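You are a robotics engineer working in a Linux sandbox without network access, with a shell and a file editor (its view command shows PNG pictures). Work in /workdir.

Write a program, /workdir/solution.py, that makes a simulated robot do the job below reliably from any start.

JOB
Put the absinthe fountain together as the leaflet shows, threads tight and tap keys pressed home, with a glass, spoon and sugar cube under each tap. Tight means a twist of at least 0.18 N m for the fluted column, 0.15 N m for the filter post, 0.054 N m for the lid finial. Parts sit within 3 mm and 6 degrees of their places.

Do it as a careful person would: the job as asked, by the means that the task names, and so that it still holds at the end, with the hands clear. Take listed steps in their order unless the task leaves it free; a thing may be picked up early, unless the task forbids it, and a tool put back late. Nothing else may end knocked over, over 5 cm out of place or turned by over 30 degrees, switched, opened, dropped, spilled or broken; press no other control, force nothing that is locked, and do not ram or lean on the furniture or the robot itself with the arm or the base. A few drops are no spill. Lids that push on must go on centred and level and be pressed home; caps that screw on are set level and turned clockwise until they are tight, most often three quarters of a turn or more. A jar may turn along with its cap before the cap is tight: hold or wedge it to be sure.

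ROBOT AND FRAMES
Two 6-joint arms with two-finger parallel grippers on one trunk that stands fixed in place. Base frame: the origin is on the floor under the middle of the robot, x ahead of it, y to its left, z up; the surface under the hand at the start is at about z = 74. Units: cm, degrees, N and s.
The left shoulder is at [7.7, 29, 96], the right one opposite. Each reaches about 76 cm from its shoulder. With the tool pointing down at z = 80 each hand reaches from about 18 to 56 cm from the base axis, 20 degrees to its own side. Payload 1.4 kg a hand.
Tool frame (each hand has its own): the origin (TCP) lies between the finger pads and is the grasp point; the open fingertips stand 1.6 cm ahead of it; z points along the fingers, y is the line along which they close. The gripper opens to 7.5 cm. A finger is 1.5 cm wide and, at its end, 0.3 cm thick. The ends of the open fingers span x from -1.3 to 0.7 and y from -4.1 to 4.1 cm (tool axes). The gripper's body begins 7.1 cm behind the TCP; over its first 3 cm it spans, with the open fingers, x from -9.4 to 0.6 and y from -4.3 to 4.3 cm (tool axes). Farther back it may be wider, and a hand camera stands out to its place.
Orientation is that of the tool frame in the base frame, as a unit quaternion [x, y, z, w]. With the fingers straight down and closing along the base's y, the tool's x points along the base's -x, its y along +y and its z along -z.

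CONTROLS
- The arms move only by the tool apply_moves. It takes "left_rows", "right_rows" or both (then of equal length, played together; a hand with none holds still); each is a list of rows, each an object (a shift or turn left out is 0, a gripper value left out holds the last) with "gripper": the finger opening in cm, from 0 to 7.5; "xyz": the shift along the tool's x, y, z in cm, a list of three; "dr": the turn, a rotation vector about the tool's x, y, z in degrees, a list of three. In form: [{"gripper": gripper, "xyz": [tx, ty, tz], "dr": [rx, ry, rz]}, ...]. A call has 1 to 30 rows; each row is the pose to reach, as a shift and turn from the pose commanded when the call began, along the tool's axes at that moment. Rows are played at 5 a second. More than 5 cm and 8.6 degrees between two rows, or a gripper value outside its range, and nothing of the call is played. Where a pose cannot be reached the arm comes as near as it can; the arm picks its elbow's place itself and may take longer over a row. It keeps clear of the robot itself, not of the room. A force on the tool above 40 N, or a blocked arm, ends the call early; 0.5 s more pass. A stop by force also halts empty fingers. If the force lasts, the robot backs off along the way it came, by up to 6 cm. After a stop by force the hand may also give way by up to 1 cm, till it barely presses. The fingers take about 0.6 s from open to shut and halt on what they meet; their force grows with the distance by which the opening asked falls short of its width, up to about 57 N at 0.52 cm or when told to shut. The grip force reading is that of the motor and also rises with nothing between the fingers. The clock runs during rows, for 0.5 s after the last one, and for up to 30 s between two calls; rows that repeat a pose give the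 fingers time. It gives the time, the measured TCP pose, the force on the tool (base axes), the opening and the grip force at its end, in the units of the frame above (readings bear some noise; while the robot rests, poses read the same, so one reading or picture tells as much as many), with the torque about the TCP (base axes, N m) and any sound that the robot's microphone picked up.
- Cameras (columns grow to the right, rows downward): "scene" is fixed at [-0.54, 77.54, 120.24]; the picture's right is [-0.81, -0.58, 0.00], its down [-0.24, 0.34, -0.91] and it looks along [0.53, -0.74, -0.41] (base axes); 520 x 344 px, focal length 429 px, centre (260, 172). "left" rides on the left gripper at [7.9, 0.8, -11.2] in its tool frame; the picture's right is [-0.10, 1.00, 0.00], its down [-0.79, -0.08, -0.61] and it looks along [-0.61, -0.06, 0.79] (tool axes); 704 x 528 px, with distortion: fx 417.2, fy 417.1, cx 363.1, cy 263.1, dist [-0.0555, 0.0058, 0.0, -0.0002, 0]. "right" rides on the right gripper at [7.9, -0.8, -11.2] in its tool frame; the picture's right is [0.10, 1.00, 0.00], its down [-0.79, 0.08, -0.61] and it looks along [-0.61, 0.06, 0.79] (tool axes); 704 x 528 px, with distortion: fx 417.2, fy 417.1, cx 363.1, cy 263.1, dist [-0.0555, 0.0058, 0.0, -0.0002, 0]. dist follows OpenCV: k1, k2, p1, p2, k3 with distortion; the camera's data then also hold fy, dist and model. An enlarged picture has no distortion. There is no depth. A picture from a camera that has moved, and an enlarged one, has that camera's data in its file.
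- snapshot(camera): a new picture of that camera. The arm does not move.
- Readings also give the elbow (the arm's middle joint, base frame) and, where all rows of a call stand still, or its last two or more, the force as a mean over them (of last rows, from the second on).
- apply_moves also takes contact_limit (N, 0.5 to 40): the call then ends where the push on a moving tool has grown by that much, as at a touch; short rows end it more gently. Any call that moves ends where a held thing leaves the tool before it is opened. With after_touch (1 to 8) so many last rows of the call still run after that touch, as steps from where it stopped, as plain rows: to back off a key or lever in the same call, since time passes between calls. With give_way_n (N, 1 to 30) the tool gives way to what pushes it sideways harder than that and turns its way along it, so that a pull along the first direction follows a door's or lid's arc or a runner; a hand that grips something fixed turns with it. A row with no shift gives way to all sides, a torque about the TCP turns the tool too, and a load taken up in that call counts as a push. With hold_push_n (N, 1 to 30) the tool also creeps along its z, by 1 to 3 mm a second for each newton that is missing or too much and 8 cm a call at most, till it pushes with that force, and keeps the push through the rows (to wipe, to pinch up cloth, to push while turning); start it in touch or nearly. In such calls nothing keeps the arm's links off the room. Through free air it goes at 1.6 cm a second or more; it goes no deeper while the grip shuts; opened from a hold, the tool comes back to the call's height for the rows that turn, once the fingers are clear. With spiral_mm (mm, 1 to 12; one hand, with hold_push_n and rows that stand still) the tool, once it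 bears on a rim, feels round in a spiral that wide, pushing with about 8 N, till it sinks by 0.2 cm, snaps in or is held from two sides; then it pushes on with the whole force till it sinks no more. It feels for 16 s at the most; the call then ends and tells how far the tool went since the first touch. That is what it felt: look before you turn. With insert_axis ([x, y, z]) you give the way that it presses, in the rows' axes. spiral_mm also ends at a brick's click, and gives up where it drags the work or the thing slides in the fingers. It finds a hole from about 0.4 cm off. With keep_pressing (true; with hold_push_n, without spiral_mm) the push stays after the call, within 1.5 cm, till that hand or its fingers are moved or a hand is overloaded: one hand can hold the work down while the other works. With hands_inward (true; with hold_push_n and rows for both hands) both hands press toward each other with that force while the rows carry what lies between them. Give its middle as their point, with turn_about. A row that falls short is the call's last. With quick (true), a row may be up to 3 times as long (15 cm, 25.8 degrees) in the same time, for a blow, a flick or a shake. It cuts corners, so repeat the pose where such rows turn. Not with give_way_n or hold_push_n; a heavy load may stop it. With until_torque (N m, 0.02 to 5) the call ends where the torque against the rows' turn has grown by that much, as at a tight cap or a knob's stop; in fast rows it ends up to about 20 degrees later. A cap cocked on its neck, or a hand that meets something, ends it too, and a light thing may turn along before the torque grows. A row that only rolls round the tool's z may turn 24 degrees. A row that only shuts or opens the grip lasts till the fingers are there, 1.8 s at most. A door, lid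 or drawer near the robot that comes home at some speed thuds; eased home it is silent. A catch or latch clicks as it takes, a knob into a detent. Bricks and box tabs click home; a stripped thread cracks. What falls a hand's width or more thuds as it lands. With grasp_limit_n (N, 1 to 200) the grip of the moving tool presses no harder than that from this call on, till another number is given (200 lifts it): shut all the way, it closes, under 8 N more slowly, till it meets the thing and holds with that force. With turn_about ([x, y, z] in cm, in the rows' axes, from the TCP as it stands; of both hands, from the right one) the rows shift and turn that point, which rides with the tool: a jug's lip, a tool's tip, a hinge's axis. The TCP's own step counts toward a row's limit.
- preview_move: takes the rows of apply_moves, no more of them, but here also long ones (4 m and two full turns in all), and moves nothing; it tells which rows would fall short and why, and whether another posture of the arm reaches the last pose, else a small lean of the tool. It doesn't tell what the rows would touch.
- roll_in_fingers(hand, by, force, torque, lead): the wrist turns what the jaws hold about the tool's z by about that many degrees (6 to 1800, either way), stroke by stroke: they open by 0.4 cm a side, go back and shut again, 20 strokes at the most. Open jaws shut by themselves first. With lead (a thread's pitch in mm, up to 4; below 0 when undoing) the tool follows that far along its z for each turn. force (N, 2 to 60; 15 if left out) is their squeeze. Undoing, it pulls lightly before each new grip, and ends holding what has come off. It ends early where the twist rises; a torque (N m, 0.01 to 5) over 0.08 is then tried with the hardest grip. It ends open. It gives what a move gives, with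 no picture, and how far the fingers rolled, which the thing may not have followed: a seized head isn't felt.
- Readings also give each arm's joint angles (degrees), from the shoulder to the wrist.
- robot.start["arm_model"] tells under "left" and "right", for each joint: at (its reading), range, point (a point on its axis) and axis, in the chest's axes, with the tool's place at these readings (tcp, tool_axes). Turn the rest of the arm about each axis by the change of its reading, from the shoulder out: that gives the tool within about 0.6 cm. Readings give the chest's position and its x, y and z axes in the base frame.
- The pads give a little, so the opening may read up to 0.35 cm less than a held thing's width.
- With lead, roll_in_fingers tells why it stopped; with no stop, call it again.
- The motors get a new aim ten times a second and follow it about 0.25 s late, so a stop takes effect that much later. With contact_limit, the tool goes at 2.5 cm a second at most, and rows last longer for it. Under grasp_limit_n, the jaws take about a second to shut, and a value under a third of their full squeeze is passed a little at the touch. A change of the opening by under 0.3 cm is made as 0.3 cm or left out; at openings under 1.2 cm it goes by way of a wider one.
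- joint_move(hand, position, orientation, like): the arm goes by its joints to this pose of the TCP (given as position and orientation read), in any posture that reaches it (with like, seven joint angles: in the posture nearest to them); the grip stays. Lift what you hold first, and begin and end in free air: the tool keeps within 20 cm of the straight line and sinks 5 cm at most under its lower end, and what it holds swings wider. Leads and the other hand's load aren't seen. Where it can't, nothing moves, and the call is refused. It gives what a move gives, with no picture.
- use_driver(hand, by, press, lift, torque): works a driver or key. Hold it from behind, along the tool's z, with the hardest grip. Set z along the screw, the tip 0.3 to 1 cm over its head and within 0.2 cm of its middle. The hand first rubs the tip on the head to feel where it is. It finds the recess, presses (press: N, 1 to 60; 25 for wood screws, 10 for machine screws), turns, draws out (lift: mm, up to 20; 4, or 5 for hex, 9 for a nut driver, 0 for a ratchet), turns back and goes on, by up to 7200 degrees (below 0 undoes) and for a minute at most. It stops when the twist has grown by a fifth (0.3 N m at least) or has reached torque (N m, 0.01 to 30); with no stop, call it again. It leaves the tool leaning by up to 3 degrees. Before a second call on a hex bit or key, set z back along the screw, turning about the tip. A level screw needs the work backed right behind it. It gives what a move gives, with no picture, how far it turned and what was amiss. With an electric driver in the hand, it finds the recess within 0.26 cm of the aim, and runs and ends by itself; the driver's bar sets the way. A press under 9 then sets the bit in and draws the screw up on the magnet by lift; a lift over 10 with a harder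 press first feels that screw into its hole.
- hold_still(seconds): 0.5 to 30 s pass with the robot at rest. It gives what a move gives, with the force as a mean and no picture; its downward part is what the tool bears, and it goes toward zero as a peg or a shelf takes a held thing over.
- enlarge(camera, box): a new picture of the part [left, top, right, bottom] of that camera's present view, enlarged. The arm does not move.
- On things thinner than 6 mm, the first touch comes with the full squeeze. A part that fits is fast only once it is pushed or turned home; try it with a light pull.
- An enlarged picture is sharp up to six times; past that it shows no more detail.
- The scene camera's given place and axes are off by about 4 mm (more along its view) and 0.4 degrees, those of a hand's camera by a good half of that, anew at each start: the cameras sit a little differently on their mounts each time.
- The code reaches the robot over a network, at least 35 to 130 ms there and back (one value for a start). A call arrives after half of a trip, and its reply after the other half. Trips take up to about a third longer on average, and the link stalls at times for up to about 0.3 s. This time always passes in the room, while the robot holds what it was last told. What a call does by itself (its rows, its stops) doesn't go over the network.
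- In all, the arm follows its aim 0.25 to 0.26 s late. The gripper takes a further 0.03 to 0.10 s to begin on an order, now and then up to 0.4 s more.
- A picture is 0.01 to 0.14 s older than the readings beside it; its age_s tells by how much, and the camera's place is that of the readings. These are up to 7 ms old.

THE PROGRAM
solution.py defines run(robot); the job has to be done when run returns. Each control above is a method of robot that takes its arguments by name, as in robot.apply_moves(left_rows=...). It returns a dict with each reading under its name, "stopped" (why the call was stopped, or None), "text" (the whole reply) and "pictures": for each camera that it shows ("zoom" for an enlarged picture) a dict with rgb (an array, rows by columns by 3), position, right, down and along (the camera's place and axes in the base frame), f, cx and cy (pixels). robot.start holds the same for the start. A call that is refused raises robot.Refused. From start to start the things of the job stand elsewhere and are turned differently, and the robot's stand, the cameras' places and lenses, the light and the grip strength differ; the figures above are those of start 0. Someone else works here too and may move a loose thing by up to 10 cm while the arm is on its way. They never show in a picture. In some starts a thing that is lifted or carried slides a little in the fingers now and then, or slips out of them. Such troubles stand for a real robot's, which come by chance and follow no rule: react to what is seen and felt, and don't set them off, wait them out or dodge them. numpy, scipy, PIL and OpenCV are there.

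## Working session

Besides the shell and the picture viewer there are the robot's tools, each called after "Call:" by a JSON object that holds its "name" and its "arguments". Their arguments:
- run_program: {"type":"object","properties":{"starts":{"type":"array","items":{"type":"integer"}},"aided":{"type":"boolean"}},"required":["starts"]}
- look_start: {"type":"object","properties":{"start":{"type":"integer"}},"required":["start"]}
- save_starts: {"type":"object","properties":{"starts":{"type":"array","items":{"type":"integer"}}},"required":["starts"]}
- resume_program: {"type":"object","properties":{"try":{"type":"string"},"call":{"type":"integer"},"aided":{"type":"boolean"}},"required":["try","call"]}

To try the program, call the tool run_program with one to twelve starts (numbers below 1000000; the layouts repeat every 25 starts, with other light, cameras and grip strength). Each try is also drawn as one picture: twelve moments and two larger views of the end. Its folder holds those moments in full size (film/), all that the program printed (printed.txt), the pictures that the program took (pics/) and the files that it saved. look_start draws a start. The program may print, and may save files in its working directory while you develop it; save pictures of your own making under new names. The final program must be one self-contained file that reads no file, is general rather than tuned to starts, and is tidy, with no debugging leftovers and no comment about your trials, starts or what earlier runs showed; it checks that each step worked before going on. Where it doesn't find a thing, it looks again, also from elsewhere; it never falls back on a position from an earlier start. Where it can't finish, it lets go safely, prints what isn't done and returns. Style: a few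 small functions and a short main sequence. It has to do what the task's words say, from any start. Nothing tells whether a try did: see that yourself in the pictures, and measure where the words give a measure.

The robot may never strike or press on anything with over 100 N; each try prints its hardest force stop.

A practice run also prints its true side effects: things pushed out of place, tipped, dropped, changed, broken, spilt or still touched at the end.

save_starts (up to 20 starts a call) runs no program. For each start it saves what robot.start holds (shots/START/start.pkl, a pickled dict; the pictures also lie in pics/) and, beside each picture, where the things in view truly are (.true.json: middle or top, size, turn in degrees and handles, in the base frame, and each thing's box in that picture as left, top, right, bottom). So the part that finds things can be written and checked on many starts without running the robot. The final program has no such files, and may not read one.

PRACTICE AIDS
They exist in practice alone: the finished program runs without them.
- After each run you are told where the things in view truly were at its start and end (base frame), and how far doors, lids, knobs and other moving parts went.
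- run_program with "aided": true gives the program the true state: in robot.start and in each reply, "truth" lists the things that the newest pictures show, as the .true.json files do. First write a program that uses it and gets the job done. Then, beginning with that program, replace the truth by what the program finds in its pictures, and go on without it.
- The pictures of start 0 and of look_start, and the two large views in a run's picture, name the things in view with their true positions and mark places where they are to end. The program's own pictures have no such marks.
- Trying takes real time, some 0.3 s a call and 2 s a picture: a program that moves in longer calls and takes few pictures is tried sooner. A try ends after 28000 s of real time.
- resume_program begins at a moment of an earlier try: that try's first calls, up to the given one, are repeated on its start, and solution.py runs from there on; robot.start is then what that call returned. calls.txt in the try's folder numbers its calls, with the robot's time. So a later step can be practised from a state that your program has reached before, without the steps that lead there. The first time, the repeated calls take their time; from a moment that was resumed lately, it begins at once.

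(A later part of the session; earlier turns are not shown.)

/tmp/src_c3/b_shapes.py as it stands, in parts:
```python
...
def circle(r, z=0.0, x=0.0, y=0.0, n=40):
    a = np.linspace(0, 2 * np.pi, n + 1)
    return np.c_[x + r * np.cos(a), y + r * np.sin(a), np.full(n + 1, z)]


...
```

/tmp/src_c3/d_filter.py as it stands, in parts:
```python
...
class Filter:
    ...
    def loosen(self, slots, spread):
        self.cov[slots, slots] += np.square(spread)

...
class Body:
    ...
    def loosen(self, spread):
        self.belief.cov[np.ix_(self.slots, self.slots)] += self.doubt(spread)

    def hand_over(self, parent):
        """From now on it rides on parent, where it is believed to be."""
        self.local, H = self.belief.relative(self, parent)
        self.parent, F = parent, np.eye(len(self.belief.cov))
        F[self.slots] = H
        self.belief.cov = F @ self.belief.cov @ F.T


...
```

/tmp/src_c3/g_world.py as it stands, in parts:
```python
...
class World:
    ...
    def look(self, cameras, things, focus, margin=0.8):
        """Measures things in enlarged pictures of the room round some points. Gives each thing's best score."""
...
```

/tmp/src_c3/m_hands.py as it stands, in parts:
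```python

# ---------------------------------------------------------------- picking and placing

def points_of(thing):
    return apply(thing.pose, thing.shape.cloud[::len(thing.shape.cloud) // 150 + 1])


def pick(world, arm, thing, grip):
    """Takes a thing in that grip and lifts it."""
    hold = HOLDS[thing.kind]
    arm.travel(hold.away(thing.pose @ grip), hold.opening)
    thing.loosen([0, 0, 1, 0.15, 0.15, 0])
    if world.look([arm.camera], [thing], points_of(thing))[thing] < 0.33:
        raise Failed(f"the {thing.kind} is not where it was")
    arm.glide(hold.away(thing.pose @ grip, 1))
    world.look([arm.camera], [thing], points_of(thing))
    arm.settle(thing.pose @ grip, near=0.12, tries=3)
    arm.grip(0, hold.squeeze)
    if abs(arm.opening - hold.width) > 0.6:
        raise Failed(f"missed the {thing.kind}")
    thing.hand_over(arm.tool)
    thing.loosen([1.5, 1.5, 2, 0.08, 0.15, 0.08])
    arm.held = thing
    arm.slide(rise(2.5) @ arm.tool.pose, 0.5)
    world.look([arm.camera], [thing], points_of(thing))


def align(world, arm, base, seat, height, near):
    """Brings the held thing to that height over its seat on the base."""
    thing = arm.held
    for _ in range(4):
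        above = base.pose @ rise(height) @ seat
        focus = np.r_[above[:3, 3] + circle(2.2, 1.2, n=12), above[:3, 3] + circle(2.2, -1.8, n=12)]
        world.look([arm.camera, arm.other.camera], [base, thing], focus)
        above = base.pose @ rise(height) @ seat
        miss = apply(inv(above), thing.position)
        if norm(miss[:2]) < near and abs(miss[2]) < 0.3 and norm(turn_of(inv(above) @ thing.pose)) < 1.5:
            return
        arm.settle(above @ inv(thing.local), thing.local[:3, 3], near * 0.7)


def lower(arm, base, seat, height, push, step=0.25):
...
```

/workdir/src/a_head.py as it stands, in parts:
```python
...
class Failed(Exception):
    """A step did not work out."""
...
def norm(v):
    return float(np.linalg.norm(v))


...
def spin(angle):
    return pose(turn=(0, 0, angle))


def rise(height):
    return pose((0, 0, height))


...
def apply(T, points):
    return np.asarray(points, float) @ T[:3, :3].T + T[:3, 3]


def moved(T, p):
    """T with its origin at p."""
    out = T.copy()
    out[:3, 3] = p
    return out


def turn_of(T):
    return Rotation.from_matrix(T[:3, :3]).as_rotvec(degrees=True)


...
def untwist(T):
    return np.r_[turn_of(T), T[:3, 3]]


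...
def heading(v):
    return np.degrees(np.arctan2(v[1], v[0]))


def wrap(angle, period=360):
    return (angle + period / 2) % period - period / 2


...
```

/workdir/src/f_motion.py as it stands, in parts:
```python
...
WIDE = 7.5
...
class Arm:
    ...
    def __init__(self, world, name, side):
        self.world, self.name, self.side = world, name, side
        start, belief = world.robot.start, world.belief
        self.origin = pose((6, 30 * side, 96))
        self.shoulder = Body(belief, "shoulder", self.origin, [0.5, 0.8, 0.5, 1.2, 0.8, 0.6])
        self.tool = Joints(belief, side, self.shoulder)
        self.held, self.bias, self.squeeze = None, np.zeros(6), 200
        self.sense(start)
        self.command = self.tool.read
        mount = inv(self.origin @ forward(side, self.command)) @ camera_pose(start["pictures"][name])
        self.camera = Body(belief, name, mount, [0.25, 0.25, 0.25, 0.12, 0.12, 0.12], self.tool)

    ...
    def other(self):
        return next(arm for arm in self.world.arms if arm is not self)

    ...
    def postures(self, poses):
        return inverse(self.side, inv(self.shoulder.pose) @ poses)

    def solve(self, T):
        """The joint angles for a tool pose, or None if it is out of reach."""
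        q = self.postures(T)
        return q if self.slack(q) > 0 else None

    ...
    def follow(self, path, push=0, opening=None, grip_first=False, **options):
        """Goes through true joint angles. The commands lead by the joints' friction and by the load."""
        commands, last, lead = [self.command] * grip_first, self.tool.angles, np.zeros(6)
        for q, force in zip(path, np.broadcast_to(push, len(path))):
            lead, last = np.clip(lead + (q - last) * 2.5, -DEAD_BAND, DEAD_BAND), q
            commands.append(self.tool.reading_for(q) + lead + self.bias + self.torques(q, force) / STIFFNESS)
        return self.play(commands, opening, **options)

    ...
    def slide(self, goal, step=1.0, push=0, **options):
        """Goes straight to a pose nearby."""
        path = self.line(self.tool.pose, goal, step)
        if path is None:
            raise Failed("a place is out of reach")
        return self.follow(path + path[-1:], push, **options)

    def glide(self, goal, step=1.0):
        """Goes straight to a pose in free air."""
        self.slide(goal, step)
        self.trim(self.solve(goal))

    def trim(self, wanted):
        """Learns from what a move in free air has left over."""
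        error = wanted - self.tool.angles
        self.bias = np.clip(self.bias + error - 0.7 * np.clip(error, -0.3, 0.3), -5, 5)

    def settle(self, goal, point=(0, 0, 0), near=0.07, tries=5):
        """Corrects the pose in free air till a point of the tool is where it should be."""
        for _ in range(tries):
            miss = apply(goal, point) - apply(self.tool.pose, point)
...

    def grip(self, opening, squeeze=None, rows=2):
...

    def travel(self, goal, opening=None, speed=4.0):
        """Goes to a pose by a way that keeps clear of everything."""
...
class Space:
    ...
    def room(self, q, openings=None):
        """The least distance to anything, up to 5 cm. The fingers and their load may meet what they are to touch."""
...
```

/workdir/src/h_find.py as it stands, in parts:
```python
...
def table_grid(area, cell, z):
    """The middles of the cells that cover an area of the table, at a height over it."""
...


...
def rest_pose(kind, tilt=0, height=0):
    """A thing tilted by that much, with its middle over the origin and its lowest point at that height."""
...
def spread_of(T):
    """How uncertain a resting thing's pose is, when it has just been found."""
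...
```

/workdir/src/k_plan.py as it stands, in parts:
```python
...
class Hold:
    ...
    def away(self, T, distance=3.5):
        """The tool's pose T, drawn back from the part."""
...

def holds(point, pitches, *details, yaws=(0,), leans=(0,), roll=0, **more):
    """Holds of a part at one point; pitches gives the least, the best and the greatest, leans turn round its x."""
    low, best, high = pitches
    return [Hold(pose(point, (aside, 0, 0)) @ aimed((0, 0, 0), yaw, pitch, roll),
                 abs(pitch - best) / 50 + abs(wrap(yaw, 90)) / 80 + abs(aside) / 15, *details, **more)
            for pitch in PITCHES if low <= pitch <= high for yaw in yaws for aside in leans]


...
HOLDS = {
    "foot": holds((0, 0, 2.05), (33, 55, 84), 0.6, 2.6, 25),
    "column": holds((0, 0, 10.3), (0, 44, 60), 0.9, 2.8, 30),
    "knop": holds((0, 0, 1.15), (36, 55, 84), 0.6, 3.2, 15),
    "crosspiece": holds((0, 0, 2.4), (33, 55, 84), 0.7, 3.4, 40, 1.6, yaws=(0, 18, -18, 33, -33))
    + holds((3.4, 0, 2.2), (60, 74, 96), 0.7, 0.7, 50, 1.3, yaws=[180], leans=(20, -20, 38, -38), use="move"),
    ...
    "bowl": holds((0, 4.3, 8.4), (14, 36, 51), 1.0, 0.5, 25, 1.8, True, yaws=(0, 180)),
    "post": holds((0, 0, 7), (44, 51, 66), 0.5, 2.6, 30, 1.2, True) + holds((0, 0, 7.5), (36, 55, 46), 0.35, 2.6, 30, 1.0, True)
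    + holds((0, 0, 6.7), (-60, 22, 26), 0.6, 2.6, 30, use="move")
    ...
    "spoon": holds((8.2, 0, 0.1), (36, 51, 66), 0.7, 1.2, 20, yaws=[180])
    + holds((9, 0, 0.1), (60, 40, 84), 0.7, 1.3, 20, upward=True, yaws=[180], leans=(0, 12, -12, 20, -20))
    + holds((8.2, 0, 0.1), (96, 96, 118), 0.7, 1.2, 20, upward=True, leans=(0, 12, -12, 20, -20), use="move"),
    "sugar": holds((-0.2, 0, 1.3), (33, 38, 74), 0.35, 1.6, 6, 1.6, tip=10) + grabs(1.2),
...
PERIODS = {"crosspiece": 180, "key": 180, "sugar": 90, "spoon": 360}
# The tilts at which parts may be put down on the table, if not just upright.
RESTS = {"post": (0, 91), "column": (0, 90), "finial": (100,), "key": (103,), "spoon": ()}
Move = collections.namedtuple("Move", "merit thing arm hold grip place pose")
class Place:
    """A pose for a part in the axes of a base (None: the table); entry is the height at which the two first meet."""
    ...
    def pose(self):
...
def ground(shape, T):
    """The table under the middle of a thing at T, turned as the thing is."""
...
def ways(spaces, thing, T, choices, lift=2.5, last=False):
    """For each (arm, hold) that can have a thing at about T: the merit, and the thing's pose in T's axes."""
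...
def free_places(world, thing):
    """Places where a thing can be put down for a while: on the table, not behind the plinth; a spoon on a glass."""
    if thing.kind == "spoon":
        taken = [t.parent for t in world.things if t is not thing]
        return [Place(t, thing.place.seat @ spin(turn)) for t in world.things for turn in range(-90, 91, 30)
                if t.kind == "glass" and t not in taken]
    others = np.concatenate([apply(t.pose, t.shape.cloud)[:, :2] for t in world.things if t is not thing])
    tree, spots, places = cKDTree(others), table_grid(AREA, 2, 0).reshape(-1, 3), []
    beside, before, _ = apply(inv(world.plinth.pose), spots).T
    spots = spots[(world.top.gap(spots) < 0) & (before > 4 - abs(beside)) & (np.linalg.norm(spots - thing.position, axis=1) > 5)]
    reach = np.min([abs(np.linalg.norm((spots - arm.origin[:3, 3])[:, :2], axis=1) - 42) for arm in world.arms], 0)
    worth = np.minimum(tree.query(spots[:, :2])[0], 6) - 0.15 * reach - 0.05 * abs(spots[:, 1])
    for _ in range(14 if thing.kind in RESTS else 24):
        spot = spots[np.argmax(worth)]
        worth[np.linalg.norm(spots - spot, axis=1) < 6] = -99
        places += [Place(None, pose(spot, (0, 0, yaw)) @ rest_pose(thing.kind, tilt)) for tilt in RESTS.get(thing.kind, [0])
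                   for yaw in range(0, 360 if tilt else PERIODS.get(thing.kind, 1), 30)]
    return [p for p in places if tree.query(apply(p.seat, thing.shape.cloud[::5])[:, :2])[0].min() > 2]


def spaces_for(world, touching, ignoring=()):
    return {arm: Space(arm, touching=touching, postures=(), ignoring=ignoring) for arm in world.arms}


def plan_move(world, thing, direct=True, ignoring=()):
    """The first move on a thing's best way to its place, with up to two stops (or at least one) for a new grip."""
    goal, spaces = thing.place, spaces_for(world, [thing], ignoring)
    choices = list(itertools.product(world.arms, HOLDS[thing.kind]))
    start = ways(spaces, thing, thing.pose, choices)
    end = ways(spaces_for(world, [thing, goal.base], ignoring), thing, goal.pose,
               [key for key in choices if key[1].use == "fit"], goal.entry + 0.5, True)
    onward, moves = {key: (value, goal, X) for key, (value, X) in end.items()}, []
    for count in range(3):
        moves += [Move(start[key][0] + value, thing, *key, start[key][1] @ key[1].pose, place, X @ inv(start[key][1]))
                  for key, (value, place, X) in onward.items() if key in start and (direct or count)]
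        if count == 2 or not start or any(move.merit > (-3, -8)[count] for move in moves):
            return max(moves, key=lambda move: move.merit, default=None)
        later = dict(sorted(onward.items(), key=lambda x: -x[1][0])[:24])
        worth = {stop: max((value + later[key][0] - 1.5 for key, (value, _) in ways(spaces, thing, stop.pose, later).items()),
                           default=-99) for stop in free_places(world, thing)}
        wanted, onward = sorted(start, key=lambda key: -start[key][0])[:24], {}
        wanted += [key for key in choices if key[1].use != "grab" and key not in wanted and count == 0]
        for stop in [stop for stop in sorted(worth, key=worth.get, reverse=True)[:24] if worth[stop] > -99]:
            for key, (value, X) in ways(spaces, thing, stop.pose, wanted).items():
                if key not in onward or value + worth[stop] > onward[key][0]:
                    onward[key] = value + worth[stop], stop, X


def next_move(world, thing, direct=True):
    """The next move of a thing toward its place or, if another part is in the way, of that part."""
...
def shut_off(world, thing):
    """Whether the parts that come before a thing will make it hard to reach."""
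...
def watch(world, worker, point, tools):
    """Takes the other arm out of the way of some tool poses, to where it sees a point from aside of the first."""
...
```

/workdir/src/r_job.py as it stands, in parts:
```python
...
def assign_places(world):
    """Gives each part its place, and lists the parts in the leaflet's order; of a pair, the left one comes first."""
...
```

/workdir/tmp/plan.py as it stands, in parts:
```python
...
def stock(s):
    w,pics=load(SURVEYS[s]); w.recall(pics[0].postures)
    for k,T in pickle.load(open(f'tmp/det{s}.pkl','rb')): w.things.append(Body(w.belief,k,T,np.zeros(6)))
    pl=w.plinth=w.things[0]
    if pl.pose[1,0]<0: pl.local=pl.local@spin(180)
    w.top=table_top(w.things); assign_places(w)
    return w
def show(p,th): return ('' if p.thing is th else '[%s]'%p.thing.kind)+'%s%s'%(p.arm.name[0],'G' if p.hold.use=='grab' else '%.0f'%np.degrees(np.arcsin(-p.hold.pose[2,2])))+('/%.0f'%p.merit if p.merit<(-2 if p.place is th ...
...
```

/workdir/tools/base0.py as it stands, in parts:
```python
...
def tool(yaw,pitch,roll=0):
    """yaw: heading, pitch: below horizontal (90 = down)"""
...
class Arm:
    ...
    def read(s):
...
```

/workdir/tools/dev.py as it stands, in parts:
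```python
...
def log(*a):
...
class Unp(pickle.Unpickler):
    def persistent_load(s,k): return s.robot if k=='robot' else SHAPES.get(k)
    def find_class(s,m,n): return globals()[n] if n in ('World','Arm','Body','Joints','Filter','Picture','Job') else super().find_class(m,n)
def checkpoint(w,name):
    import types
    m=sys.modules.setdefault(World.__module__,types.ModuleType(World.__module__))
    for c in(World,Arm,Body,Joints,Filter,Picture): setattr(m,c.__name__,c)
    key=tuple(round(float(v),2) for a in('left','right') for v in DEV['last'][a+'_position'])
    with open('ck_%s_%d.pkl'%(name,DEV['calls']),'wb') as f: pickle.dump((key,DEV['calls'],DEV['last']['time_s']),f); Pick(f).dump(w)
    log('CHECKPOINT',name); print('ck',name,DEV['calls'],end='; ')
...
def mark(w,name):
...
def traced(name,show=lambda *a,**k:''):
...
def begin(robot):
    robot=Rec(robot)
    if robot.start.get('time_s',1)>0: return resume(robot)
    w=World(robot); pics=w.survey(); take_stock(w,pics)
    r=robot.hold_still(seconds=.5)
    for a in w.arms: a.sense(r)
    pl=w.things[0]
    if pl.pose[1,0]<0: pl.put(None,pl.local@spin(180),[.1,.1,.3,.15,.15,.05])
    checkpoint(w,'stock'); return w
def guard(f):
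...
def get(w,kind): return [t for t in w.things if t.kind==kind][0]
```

```bash
cd /workdir; export OMP_NUM_THREADS=1 OPENBLAS_NUM_THREADS=1; python3 - <<'E'
s=open('src/k_plan.py').read()
s=s.replace('''def holds(point, pitches, *details, yaws=(0,), leans=(0,), roll=0, **more):''','''def holds(point, pitches, *details, yaws=(0,), leans=(0,), roll=0, cost=0, **more):''')
s=s.replace('''                 abs(pitch - best) / 50 + abs(wrap(yaw, 90))''','''                 cost + abs(pitch - best) / 50 + abs(wrap(yaw, 90))''')
s=s.replace('''    "column": holds((0, 0, 10.3), (0, 44, 60), 0.9, 2.8, 30),''','''    "column": holds((0, 0, 10.3), (0, 44, 60), 0.9, 2.8, 30) + holds((0, 0, 13.5), (14, 44, 66), 0.8, 0.76, 40, cost=4),''')
s=s.replace('''holds((0, 0, 7.5), (36, 55, 46), 0.35, 2.6, 30, 1.0, True)''','''holds((0, 0, 7.5), (36, 46, 46), 0.35, 2.6, 30, 1.0, True, cost=1)''')
s=s.replace('''holds((9, 0, 0.1), (60, 40, 84), 0.7, 1.3, 20, upward=True, yaws=[180], leans=(0, 12, -12, 20, -20))''','''holds((9, 0, 0.1), (60, 60, 84), 0.7, 1.3, 20, upward=True, yaws=[180], leans=(0, 12, -12, 22, -22), cost=0.4)''')
s=s.replace('''leans=(0, 12, -12, 20, -20), use="move"''','''leans=(0, 12, -12, 22, -22), use="move"''')
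a=s.index('    if thing.kind == "spoon":\n        taken'); b=s.index('def spaces_for')
s=s[:a]+'''    others = np.concatenate([apply(t.pose, t.shape.cloud) for t in world.things if t is not thing])
    tree, spots, places = cKDTree(others[:, :2]), table_grid(AREA, 2, 0).reshape(-1, 3), []
    if thing.kind == "spoon":
        glasses = [t for t in world.things if t.kind == "glass" and t not in [u.parent for u in world.things if u is not thing]]
        places = [Place(glass, thing.place.seat @ spin(turn)) for glass in glasses for turn in range(0, 360, 15)]
        return [p for p in places if np.linalg.norm(others - apply(p.pose, (9, 0, 0)), axis=1).min() > 4]
    beside, before, _ = apply(inv(world.plinth.pose), spots).T
    spots = spots[(world.top.gap(spots) < 0) & (before > 4 - abs(beside)) & (np.linalg.norm(spots - thing.position, axis=1) > 5)]
    reach = np.min([abs(np.linalg.norm((spots - arm.origin[:3, 3])[:, :2], axis=1) - 42) for arm in world.arms], 0)
    worth = np.minimum(tree.query(spots[:, :2])[0], 6) - 0.15 * reach - 0.05 * abs(spots[:, 1])
    for _ in range(14 if thing.kind in RESTS else 24):
        spot = spots[np.argmax(worth)]
        worth[np.linalg.norm(spots - spot, axis=1) < 6] = -99
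        places += [Place(None, pose(spot, (0, 0, yaw)) @ rest_pose(thing.kind, tilt)) for tilt in RESTS.get(thing.kind, [0])
                   for yaw in range(0, 360 if tilt else PERIODS.get(thing.kind, 1), 30)]
    return [p for p in places if tree.query(apply(p.seat, thing.shape.cloud[::5])[:, :2])[0].min() > 2]


def lift_of(thing):
    """How far a thing has to be lifted to be free."""
    return thing.place.entry + 0.6 if thing.parent is thing.place.base else 2.5


'''+s[b:]
s=s.replace(', "spoon": ()}','}')
s=s.replace('''    start = ways(spaces, thing, thing.pose, choices)
    end = ways(spaces_for(world, [thing, goal.base], ignoring), thing, goal.pose,
               [key for key in choices if key[1].use == "fit"], goal.entry + 0.5, True)''','''    start = ways(spaces_for(world, [thing, thing.parent], ignoring), thing, thing.pose, choices, lift_of(thing))
    end = ways(spaces_for(world, [thing, goal.base], ignoring), thing, goal.pose,
               [key for key in choices if key[1].use == "fit"], goal.entry + 0.5, True)''')
open('src/k_plan.py','w').write(s)

open('src/m_hands.py','w').write('''

# ---------------------------------------------------------------- picking and placing

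# How far above their seats the threads and tapers catch.
CATCH = {"column": 0.5, "post": 0.5, "finial": 0.4, "key": 0.5}


def points_of(thing):
    return apply(thing.pose, thing.shape.cloud[::len(thing.shape.cloud) // 150 + 1])


def inspect(world, cameras, thing):
    """Measures a thing and what it stands on; gives how well it fitted."""
    return world.look(cameras, [t for t in (thing.parent, thing) if t in world.things], points_of(thing))[thing]


def reach_for(world, arm, thing, hold, grip):
    """Puts the open fingers round a thing. The tool follows what is seen of its place and heading."""
    planned, under = thing.pose @ grip, ground(thing.shape, thing.pose)

    def target():
        T = moved(ground(thing.shape, thing.pose) @ inv(under) @ planned, apply(thing.pose, grip[:3, 3]))
        tips = apply(T, [(x, y * hold.opening / 2, 1.6) for x in (0.75, -0.3) for y in (1, -1)])
        return rise(max(0, TABLE + 0.1 - tips[:, 2].min())) @ T

    arm.travel(hold.away(planned), hold.opening)
    if thing.parent is None:
        thing.loosen([0, 0, 2, 0.15, 0.15, 0])
    if inspect(world, [arm.camera, arm.other.camera], thing) < 0.33:
        raise Failed(f"the {thing.kind} is not where it was")
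    arm.settle(hold.away(target(), 2), near=0.2, tries=3)
    inspect(world, [arm.camera], thing)
    arm.settle(target(), near=0.12, tries=3)


def pick(world, move):
    """Takes a thing and lifts it."""
    thing, arm, hold, lift = move.thing, move.arm, move.hold, lift_of(move.thing)
    reach_for(world, arm, thing, hold, move.grip)
    arm.grip(0, hold.squeeze)
    if abs(arm.opening - hold.width) > (1.8 if hold.use == "grab" else 0.45):
        raise Failed(f"missed the {thing.kind}")
    thing.hand_over(arm.tool)
    thing.loosen([1.5, 1.5, 2, 0.08, 0.15, 0.08])
    arm.held, arm.hold = thing, hold
    arm.glide(rise(lift) @ arm.tool.pose, 0.5)
    if hold.use != "grab":
        inspect(world, [arm.camera], thing)


def align(world, arm, place, seat, height, near):
    """Brings the held thing to that height over its seat."""
    thing = arm.held
    for _ in range(5):
        spot, radius = apply(place.pose, place.entry * UP), np.clip(thing.shape.cloud[:, 1].max(), 1.6, 5)
        world.look([arm.camera, arm.other.camera], [place.base, thing],
                   np.r_[spot + circle(radius, 2.2, n=12), spot + circle(radius, -1.5, n=12)])
        above = place.pose @ rise(height) @ seat
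        miss = apply(inv(above), thing.position)
        if norm(miss[:2]) < near and abs(miss[2]) < 0.2 and norm(turn_of(inv(above) @ thing.pose)) < 1.2:
            return
        arm.settle(above @ inv(thing.local), thing.local[:3, 3], near * 0.7)


def lower(arm, place, seat, height, push=0, step=0.25):
    """Lowers the held thing to that height over its seat; gives the height that it got to."""
    arm.slide(place.pose @ rise(height) @ seat @ inv(arm.held.local), step, push)
    return (inv(place.pose) @ arm.held.pose)[2, 3] - seat[2, 3]


def insert(world, arm, place, seat):
    """Threads the held thing onto its place, or sets it on it; seat is its pose in the place's axes."""
    thing, entry = arm.held, place.entry
    stop = CATCH.get(thing.kind, 0)
    arm.travel(place.pose @ rise(entry + 0.5) @ seat @ inv(thing.local))
    thing.loosen([2, 2, 2, 0.15, 0.1, 0.15])
    for _ in range(7):
        align(world, arm, place, seat, entry + 0.35, 0.07)
        first = max(entry - 0.7, stop - 0.15)
        if lower(arm, place, seat, first) < max(entry - 0.35, stop + 0.12) or entry == 0:
            if any(lower(arm, place, seat, stop, push, 0.4) < stop + 0.2 for push in ((0.7, 2, 4) if entry else [0])):
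                return
        arm.glide(place.pose @ rise(entry + 0.4) @ seat @ inv(thing.local), 0.4)
        thing.loosen([1, 1, 1, 0.08, 0.06, 0.08])
    raise Failed(f"the {thing.kind} does not go in")


def set_down(arm, T):
    """Sets the held thing down on the table, at that pose."""
    goal = T @ inv(arm.held.local)
    arm.travel(rise(2) @ goal)
    arm.settle(rise(0.5) @ goal, near=0.15, tries=3)
    arm.slide(rise(-0.15) @ goal, 0.2)


def release(arm, base, T):
    """Lets go of the held thing, which is to stay about at T on the base, and draws back."""
    thing, hold = arm.held, arm.hold
    thing.put(base, T, [0.7, 0.7, 2, 0.1, 0.1, 0.15] if base else spread_of(T) * (1, 1, 1, 0.5, 0.5, 1))
    arm.held = None
    arm.follow([arm.tool.angles])
    arm.grip(min(WIDE, arm.opening + 0.9))
    arm.glide(hold.away(arm.tool.pose), 0.7)


def carry(world, move):
    """Makes one planned move."""
    thing, arm, place = move.thing, move.arm, move.place
    goal = place.pose @ move.pose @ move.grip
    tools = [rise(place.entry) @ goal, goal, thing.pose @ move.grip]
    watch(world, arm, apply(place.pose, place.entry * UP), tools + [move.hold.away(T) for T in tools])
    pick(world, move)
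    if place.base is None:
        set_down(arm, place.pose @ move.pose)
    else:
        insert(world, arm, place, move.pose)
    release(arm, place.base, place.seat @ rise(CATCH.get(thing.kind, 0) if place.base else 0))
    return inspect(world, [arm.camera, arm.other.camera], thing)
''')
s=open('src/f_motion.py').read()
s=s.replace('self.held, self.bias, self.squeeze = None, np.zeros(6), 200','self.held, self.hold, self.bias, self.squeeze = None, None, np.zeros(6), 200')
open('src/f_motion.py','w').write(s)
s=open('tools/dev.py').read()
s=s.replace("""    pl=w.things[0]
    if pl.pose[1,0]<0: pl.put(None,pl.local@spin(180),[.1,.1,.3,.15,.15,.05])
""","    assign_places(w)\n")
s=s.replace("n in ('World','Arm','Body','Joints','Filter','Picture','Job')","n in ('World','Arm','Body','Joints','Filter','Picture','Place','Hold','Hull')")
s=s.replace("for c in(World,Arm,Body,Joints,Filter,Picture)","for c in(World,Arm,Body,Joints,Filter,Picture,Place,Hold,Hull)")
open('tools/dev.py','w').write(s)
open('tools/trace.py','w').write('''traced('lower',lambda r,arm,place,seat,h,*a:'to %.2f %s got %.2f lateral %s'%(h,a,r,(inv(place.pose@seat)@arm.held.pose)[:2,3]))
traced('align',lambda r,w,arm,place,seat,h,near:'%s'%untwist(inv(place.pose@rise(h)@seat)@arm.held.pose))
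def show(p): return 'NONE' if p is None else '%s %s %s pitch %.0f merit %.1f to %s'%(p.thing.kind,p.arm.name,p.hold.use,np.degrees(np.arcsin(-p.hold.pose[2,2])),p.merit,'goal' if p.place is p.thing.place else p.place.pose[:3,3])
traced('plan_move',lambda r,*a,**k:show(r))
traced('carry',lambda r,w,m:'%s score %.2f off %s'%(m.thing.kind,r,untwist(inv(m.place.pose)@m.thing.pose)))
''')
E
cat >> src/m_hands.py <<'E'


# ---------------------------------------------------------------- screwing

# Each thread's pitch, and the squeeze at which the fingers slip only once it is tight.
THREADS = {"column": (0.125, 45), "post": (0.125, 40), "finial": (0.1, 18)}


def plan_strokes(world, thing):
    """The arm, the hold and the widest free arc of headings (clockwise) for turning a seated part."""
    spaces, turns, plans = spaces_for(world, [thing, thing.place.base]), np.arange(360, -360, -6), []
    spins = np.array([spin(turn) for turn in turns[:60]])
    for arm, hold in itertools.product(world.arms, [h for h in HOLDS[thing.kind] if h.use == "fit" and h.width > 2]):
        poses = thing.place.pose @ spins @ hold.pose
        q = arm.postures(np.array([poses, rise(1) @ poses, hold.away(poses)]))
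        free = [slack > 3 and spaces[arm].room(posture, [hold.width + 0.8]) > 0.3
                for posture, slack in zip(q[0], arm.slack(q).min(0))]
        for ok, run in itertools.groupby(range(120), lambda i: free[i % 60]):
            run = list(run)
            cut = max(0, len(run) - 23) // 2
            arc = turns[run[cut:len(run) - cut]]
            if ok and len(arc) > 3:
                plans.append((np.log(len(arc)) + 0.02 * cut - hold.cost / 2, arm, hold, arc))
    if not plans:
        raise Failed(f"can't reach the {thing.kind} to turn it")
    return max(plans, key=lambda plan: plan[0])[1:]


def stroke(arm, thing, hold, arc, squeeze, push):
    """Turns a part through an arc and comes back with open fingers. Gives the twist that was read at its end."""
    path = [arm.solve(thing.pose @ spin(turn) @ hold.pose) for turn in arc]
    if any(q is None for q in path):
        raise Failed(f"can't reach the {thing.kind} to turn it")
    reply = arm.follow(path[1:] + path[-1:], [push] * (len(path) - 2) + [0, 0], 0, True, grasp_limit_n=squeeze)
    width = arm.opening
    arm.follow(path[::-1] + path[:1], 0, hold.width + 0.8, True)
    arm.trim(path[0])
    if abs(width - hold.width) > 0.45:
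        raise Failed(f"missed the {thing.kind}")
    return reply[arm.name + "_torque"][2]
E
cat > solution.py <<'E'
exec(open('/workdir/tools/dev.py').read())
def put(w,th):
    for n in range(4):
        m=next_move(w,th); print(show(m),end='; ')
        carry(w,m)
        if m.place is th.place: break
    w.loose.remove(th); mark(w,th.kind)
def screw(w,th,total,squeeze,push=1):
    arm,hold,arc=plan_strokes(w,th); log('strokes',arm.name,np.degrees(np.arcsin(-hold.pose[2,2])),arc[[0,-1]])
    tools=[th.pose@spin(t)@hold.pose for t in arc[[len(arc)//2,0,-1,len(arc)//4,-len(arc)//4]]]
    watch(w,arm,th.position,tools+[hold.away(T) for T in tools])
    reach_for(w,arm,th,hold,spin(arc[0])@hold.pose); tot=0
    while tot<total:
        tz=stroke(arm,th,hold,arc,squeeze,push); tot+=arc[0]-arc[-1]
        h=max(0,th.local[2,3]-th.place.seat[2,3]-THREADS[th.kind][0]*(arc[0]-arc[-1])/360)
        th.put(th.parent,rise(h)@th.place.seat,[.3,.3,0,.03,.03,.06]); inspect(w,[arm.other.camera],th)
        log('stroke',tot,'Tz %.2f'%tz,'h %.3f'%(th.local[2,3]-th.place.seat[2,3]))
    arm.glide(hold.away(arm.tool.pose),.7); mark(w,th.kind+'tight')
@guard
def run(w):
    for th in w.loose:
        if shut_off(w,th): print('early',th.kind)
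    put(w,w.loose[0]); col=w.loose[0]; put(w,col); screw(w,col,1800,45)
    for i in range(4): put(w,w.loose[0])
E
```

```text
(no output)
```

Call:
{"name": "run_program", "arguments": {"starts": [2,10]}}

```text
start 2: the program ran to its end; ended at 529 s after 290 calls; force stops 0; side effects: none; picture: runs/019_start2/film.png
truly, at the start (base frame, cm): marble plinth middle [49.0, 2.0, 76.5], turned -90.0 degrees; bell foot middle [39.1, 22.1, 75.1], turned -3.0 degrees; green knop middle [30.5, 12.4, 74.8], turned -57.0 degrees; tap crosspiece middle [29.4, -6.8, 75.5], turned -102.0 degrees; rubber gasket middle [36.9, -3.0, 75.6], turned -84.0 degrees; fountain bowl middle [63.5, 29.4, 78.5], turned 107.0 degrees; domed lid middle [43.0, 32.7, 76.2], turned -86.0 degrees; pewter saucer middle [46.0, -22.0, 74.7], turned -33.0 degrees; absinthe glass middle [63.0, -1.4, 79.2], turned 75.0 degrees; slotted spoon middle [30.7, -27.1, 75.6], turned -89.0 degrees; sugar cube middle [59.1, -14.1, 74.7], turned -16.0 degrees; pewter saucer middle [63.3, -20.2, 74.7], turned -87.0 degrees; absinthe glass middle [59.9, -31.1, 79.2], turned 143.0 degrees; slotted spoon middle [36.1, -27.1, 75.6], turned -89.0 degrees; sugar cube middle [57.9, 14.6, 74.7], turned -135.0 degrees; fluted column middle [28.5, 34.4, 84.6], turned -86.0 degrees
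truly, at the end (base frame, cm): marble plinth middle [49.0, 2.0, 76.5], turned -90.0 degrees; bell foot middle [48.9, 1.9, 76.7], turned -25.0 degrees; green knop middle [49.0, 2.0, 89.4], turned -78.0 degrees; tap crosspiece middle [49.1, 2.0, 91.7], turned -89.0 degrees; rubber gasket middle [49.0, 2.0, 93.4], turned -82.0 degrees; fountain bowl middle [48.9, 1.9, 98.2], turned 80.0 degrees; domed lid middle [43.0, 32.7, 76.2], turned -86.0 degrees; pewter saucer middle [46.0, -22.0, 74.7], turned -33.0 degrees; absinthe glass middle [63.0, -1.4, 79.2], turned 75.0 degrees; slotted spoon middle [30.7, -27.1, 75.6], turned -89.0 degrees; sugar cube middle [59.1, -14.1, 74.7], turned -16.0 degrees; pewter saucer middle [63.3, -20.2, 74.7], turned -87.0 degrees; absinthe glass middle [59.9, -31.1, 79.2], turned 143.0 degrees; slotted spoon middle [36.1, -27.1, 75.6], turned -89.0 degrees; sugar cube middle [57.9, 14.6, 74.7], turned -135.0 degrees; fluted column middle [49.0, 2.0, 86.6], turned 160.0 degrees
ck stock 47; foot right fit pitch 55 merit -0.0 to goal; ck foot 74; column left fit pitch 44 merit -0.2 to goal; ck column 104; ck columntight 155; knop right fit pitch 55 merit -0.0 to goal; ck knop 182; crosspiece left fit pitch 55 merit -0.4 to goal; ck crosspiece 228; gasket right fit pitch 51 merit -0.7 to goal; ck gasket 262; bowl left fit pitch 36 merit -0.0 to goal; ck bowl 290; calls 290 pics 101 real 480 robot 440

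start 10: the program ran to its end; ended at 530 s after 325 calls; force stops 0; side effects: af taps is still touched; picture: runs/019_start10/film.png
truly, at the start (base frame, cm): marble plinth middle [47.4, -1.6, 76.5], turned -86.0 degrees; bell foot middle [52.6, 19.4, 75.1], turned 85.0 degrees; green knop middle [57.8, -5.7, 74.8], turned -76.0 degrees; tap crosspiece middle [31.6, -4.6, 75.5], turned -92.0 degrees; rubber gasket middle [37.4, -10.3, 75.6], turned -95.0 degrees; fountain bowl middle [64.8, 15.2, 78.5], turned 112.0 degrees; domed lid middle [55.4, 33.0, 76.2], turned 62.0 degrees; pewter saucer middle [43.4, -23.3, 74.7], turned -168.0 degrees; absinthe glass middle [59.4, -17.1, 79.2], turned 66.0 degrees; slotted spoon middle [27.8, -28.3, 75.6], turned -87.0 degrees; sugar cube middle [25.9, 2.0, 74.7], turned 93.0 degrees; pewter saucer middle [43.2, -32.2, 74.7], turned 164.0 degrees; absinthe glass middle [59.8, -39.5, 79.2], turned 158.0 degrees; slotted spoon middle [33.2, -28.0, 75.6], turned -87.0 degrees; sugar cube middle [52.9, -25.1, 74.7], turned -94.0 degrees; fluted column middle [28.3, 30.3, 84.6], turned -81.0 degrees
truly, at the end (base frame, cm): marble plinth middle [47.4, -1.6, 76.5], turned -86.0 degrees; bell foot middle [47.4, -1.6, 76.7], turned 60.0 degrees; green knop middle [47.4, -1.6, 89.4], turned -64.0 degrees; tap crosspiece middle [47.5, -1.3, 97.3], turned -87.0 degrees; rubber gasket middle [37.4, -10.3, 75.6], turned -95.0 degrees; fountain bowl middle [64.8, 15.2, 78.5], turned 112.0 degrees; domed lid middle [55.4, 33.0, 76.2], turned 62.0 degrees; pewter saucer middle [43.4, -23.3, 74.7], turned -168.0 degrees; absinthe glass middle [59.4, -17.1, 79.2], turned 66.0 degrees; slotted spoon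 middle [27.8, -28.3, 75.6], turned -87.0 degrees; sugar cube middle [25.9, 2.0, 74.7], turned 93.0 degrees; pewter saucer middle [43.2, -32.2, 74.7], turned 164.0 degrees; absinthe glass middle [59.8, -39.5, 79.2], turned 158.0 degrees; slotted spoon middle [33.2, -28.0, 75.6], turned -87.0 degrees; sugar cube middle [52.9, -25.1, 74.7], turned -94.0 degrees; fluted column middle [47.4, -1.6, 86.6], turned -135.0 degrees
ck stock 47; foot left fit pitch 55 merit -0.0 to goal; ck foot 78; column right fit pitch 44 merit -0.0 to goal; ck column 145; ck columntight 197; knop right fit pitch 66 merit -0.2 to goal; ck knop 236; crosspiece left fit pitch 55 merit -0.2 to goal; FAILED the crosspiece does not go in
calls 325 pics 107 real 496 robot 457
```

```bash
cd /workdir; ls; wc -l src/*.py tools/*.py
```

```text
pics
runs
shots
solution.py
src
start0
tmp
tools
   106 src/a_head.py
   209 src/b_shapes.py
   104 src/c_arm.py
   133 src/d_filter.py
   125 src/e_vision.py
   238 src/f_motion.py
   110 src/g_world.py
   277 src/h_find.py
   233 src/k_plan.py
   159 src/m_hands.py
    24 src/r_job.py
    37 tools/align.py
    32 tools/ba.py
    58 tools/ba2.py
    40 tools/base0.py
     7 tools/build.py
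     8 tools/cal.py
    43 tools/camfit.py
    91 tools/dev.py
    14 tools/geo0.py
    70 tools/kfit.py
    41 tools/kfit2.py
    25 tools/kin0.py
    28 tools/lib.py
    15 tools/mont.py
    14 tools/nav0.py
     9 tools/off.py
     8 tools/rec.py
    35 tools/rect.py
     5 tools/trace.py
    12 tools/why.py
  2310 total
```

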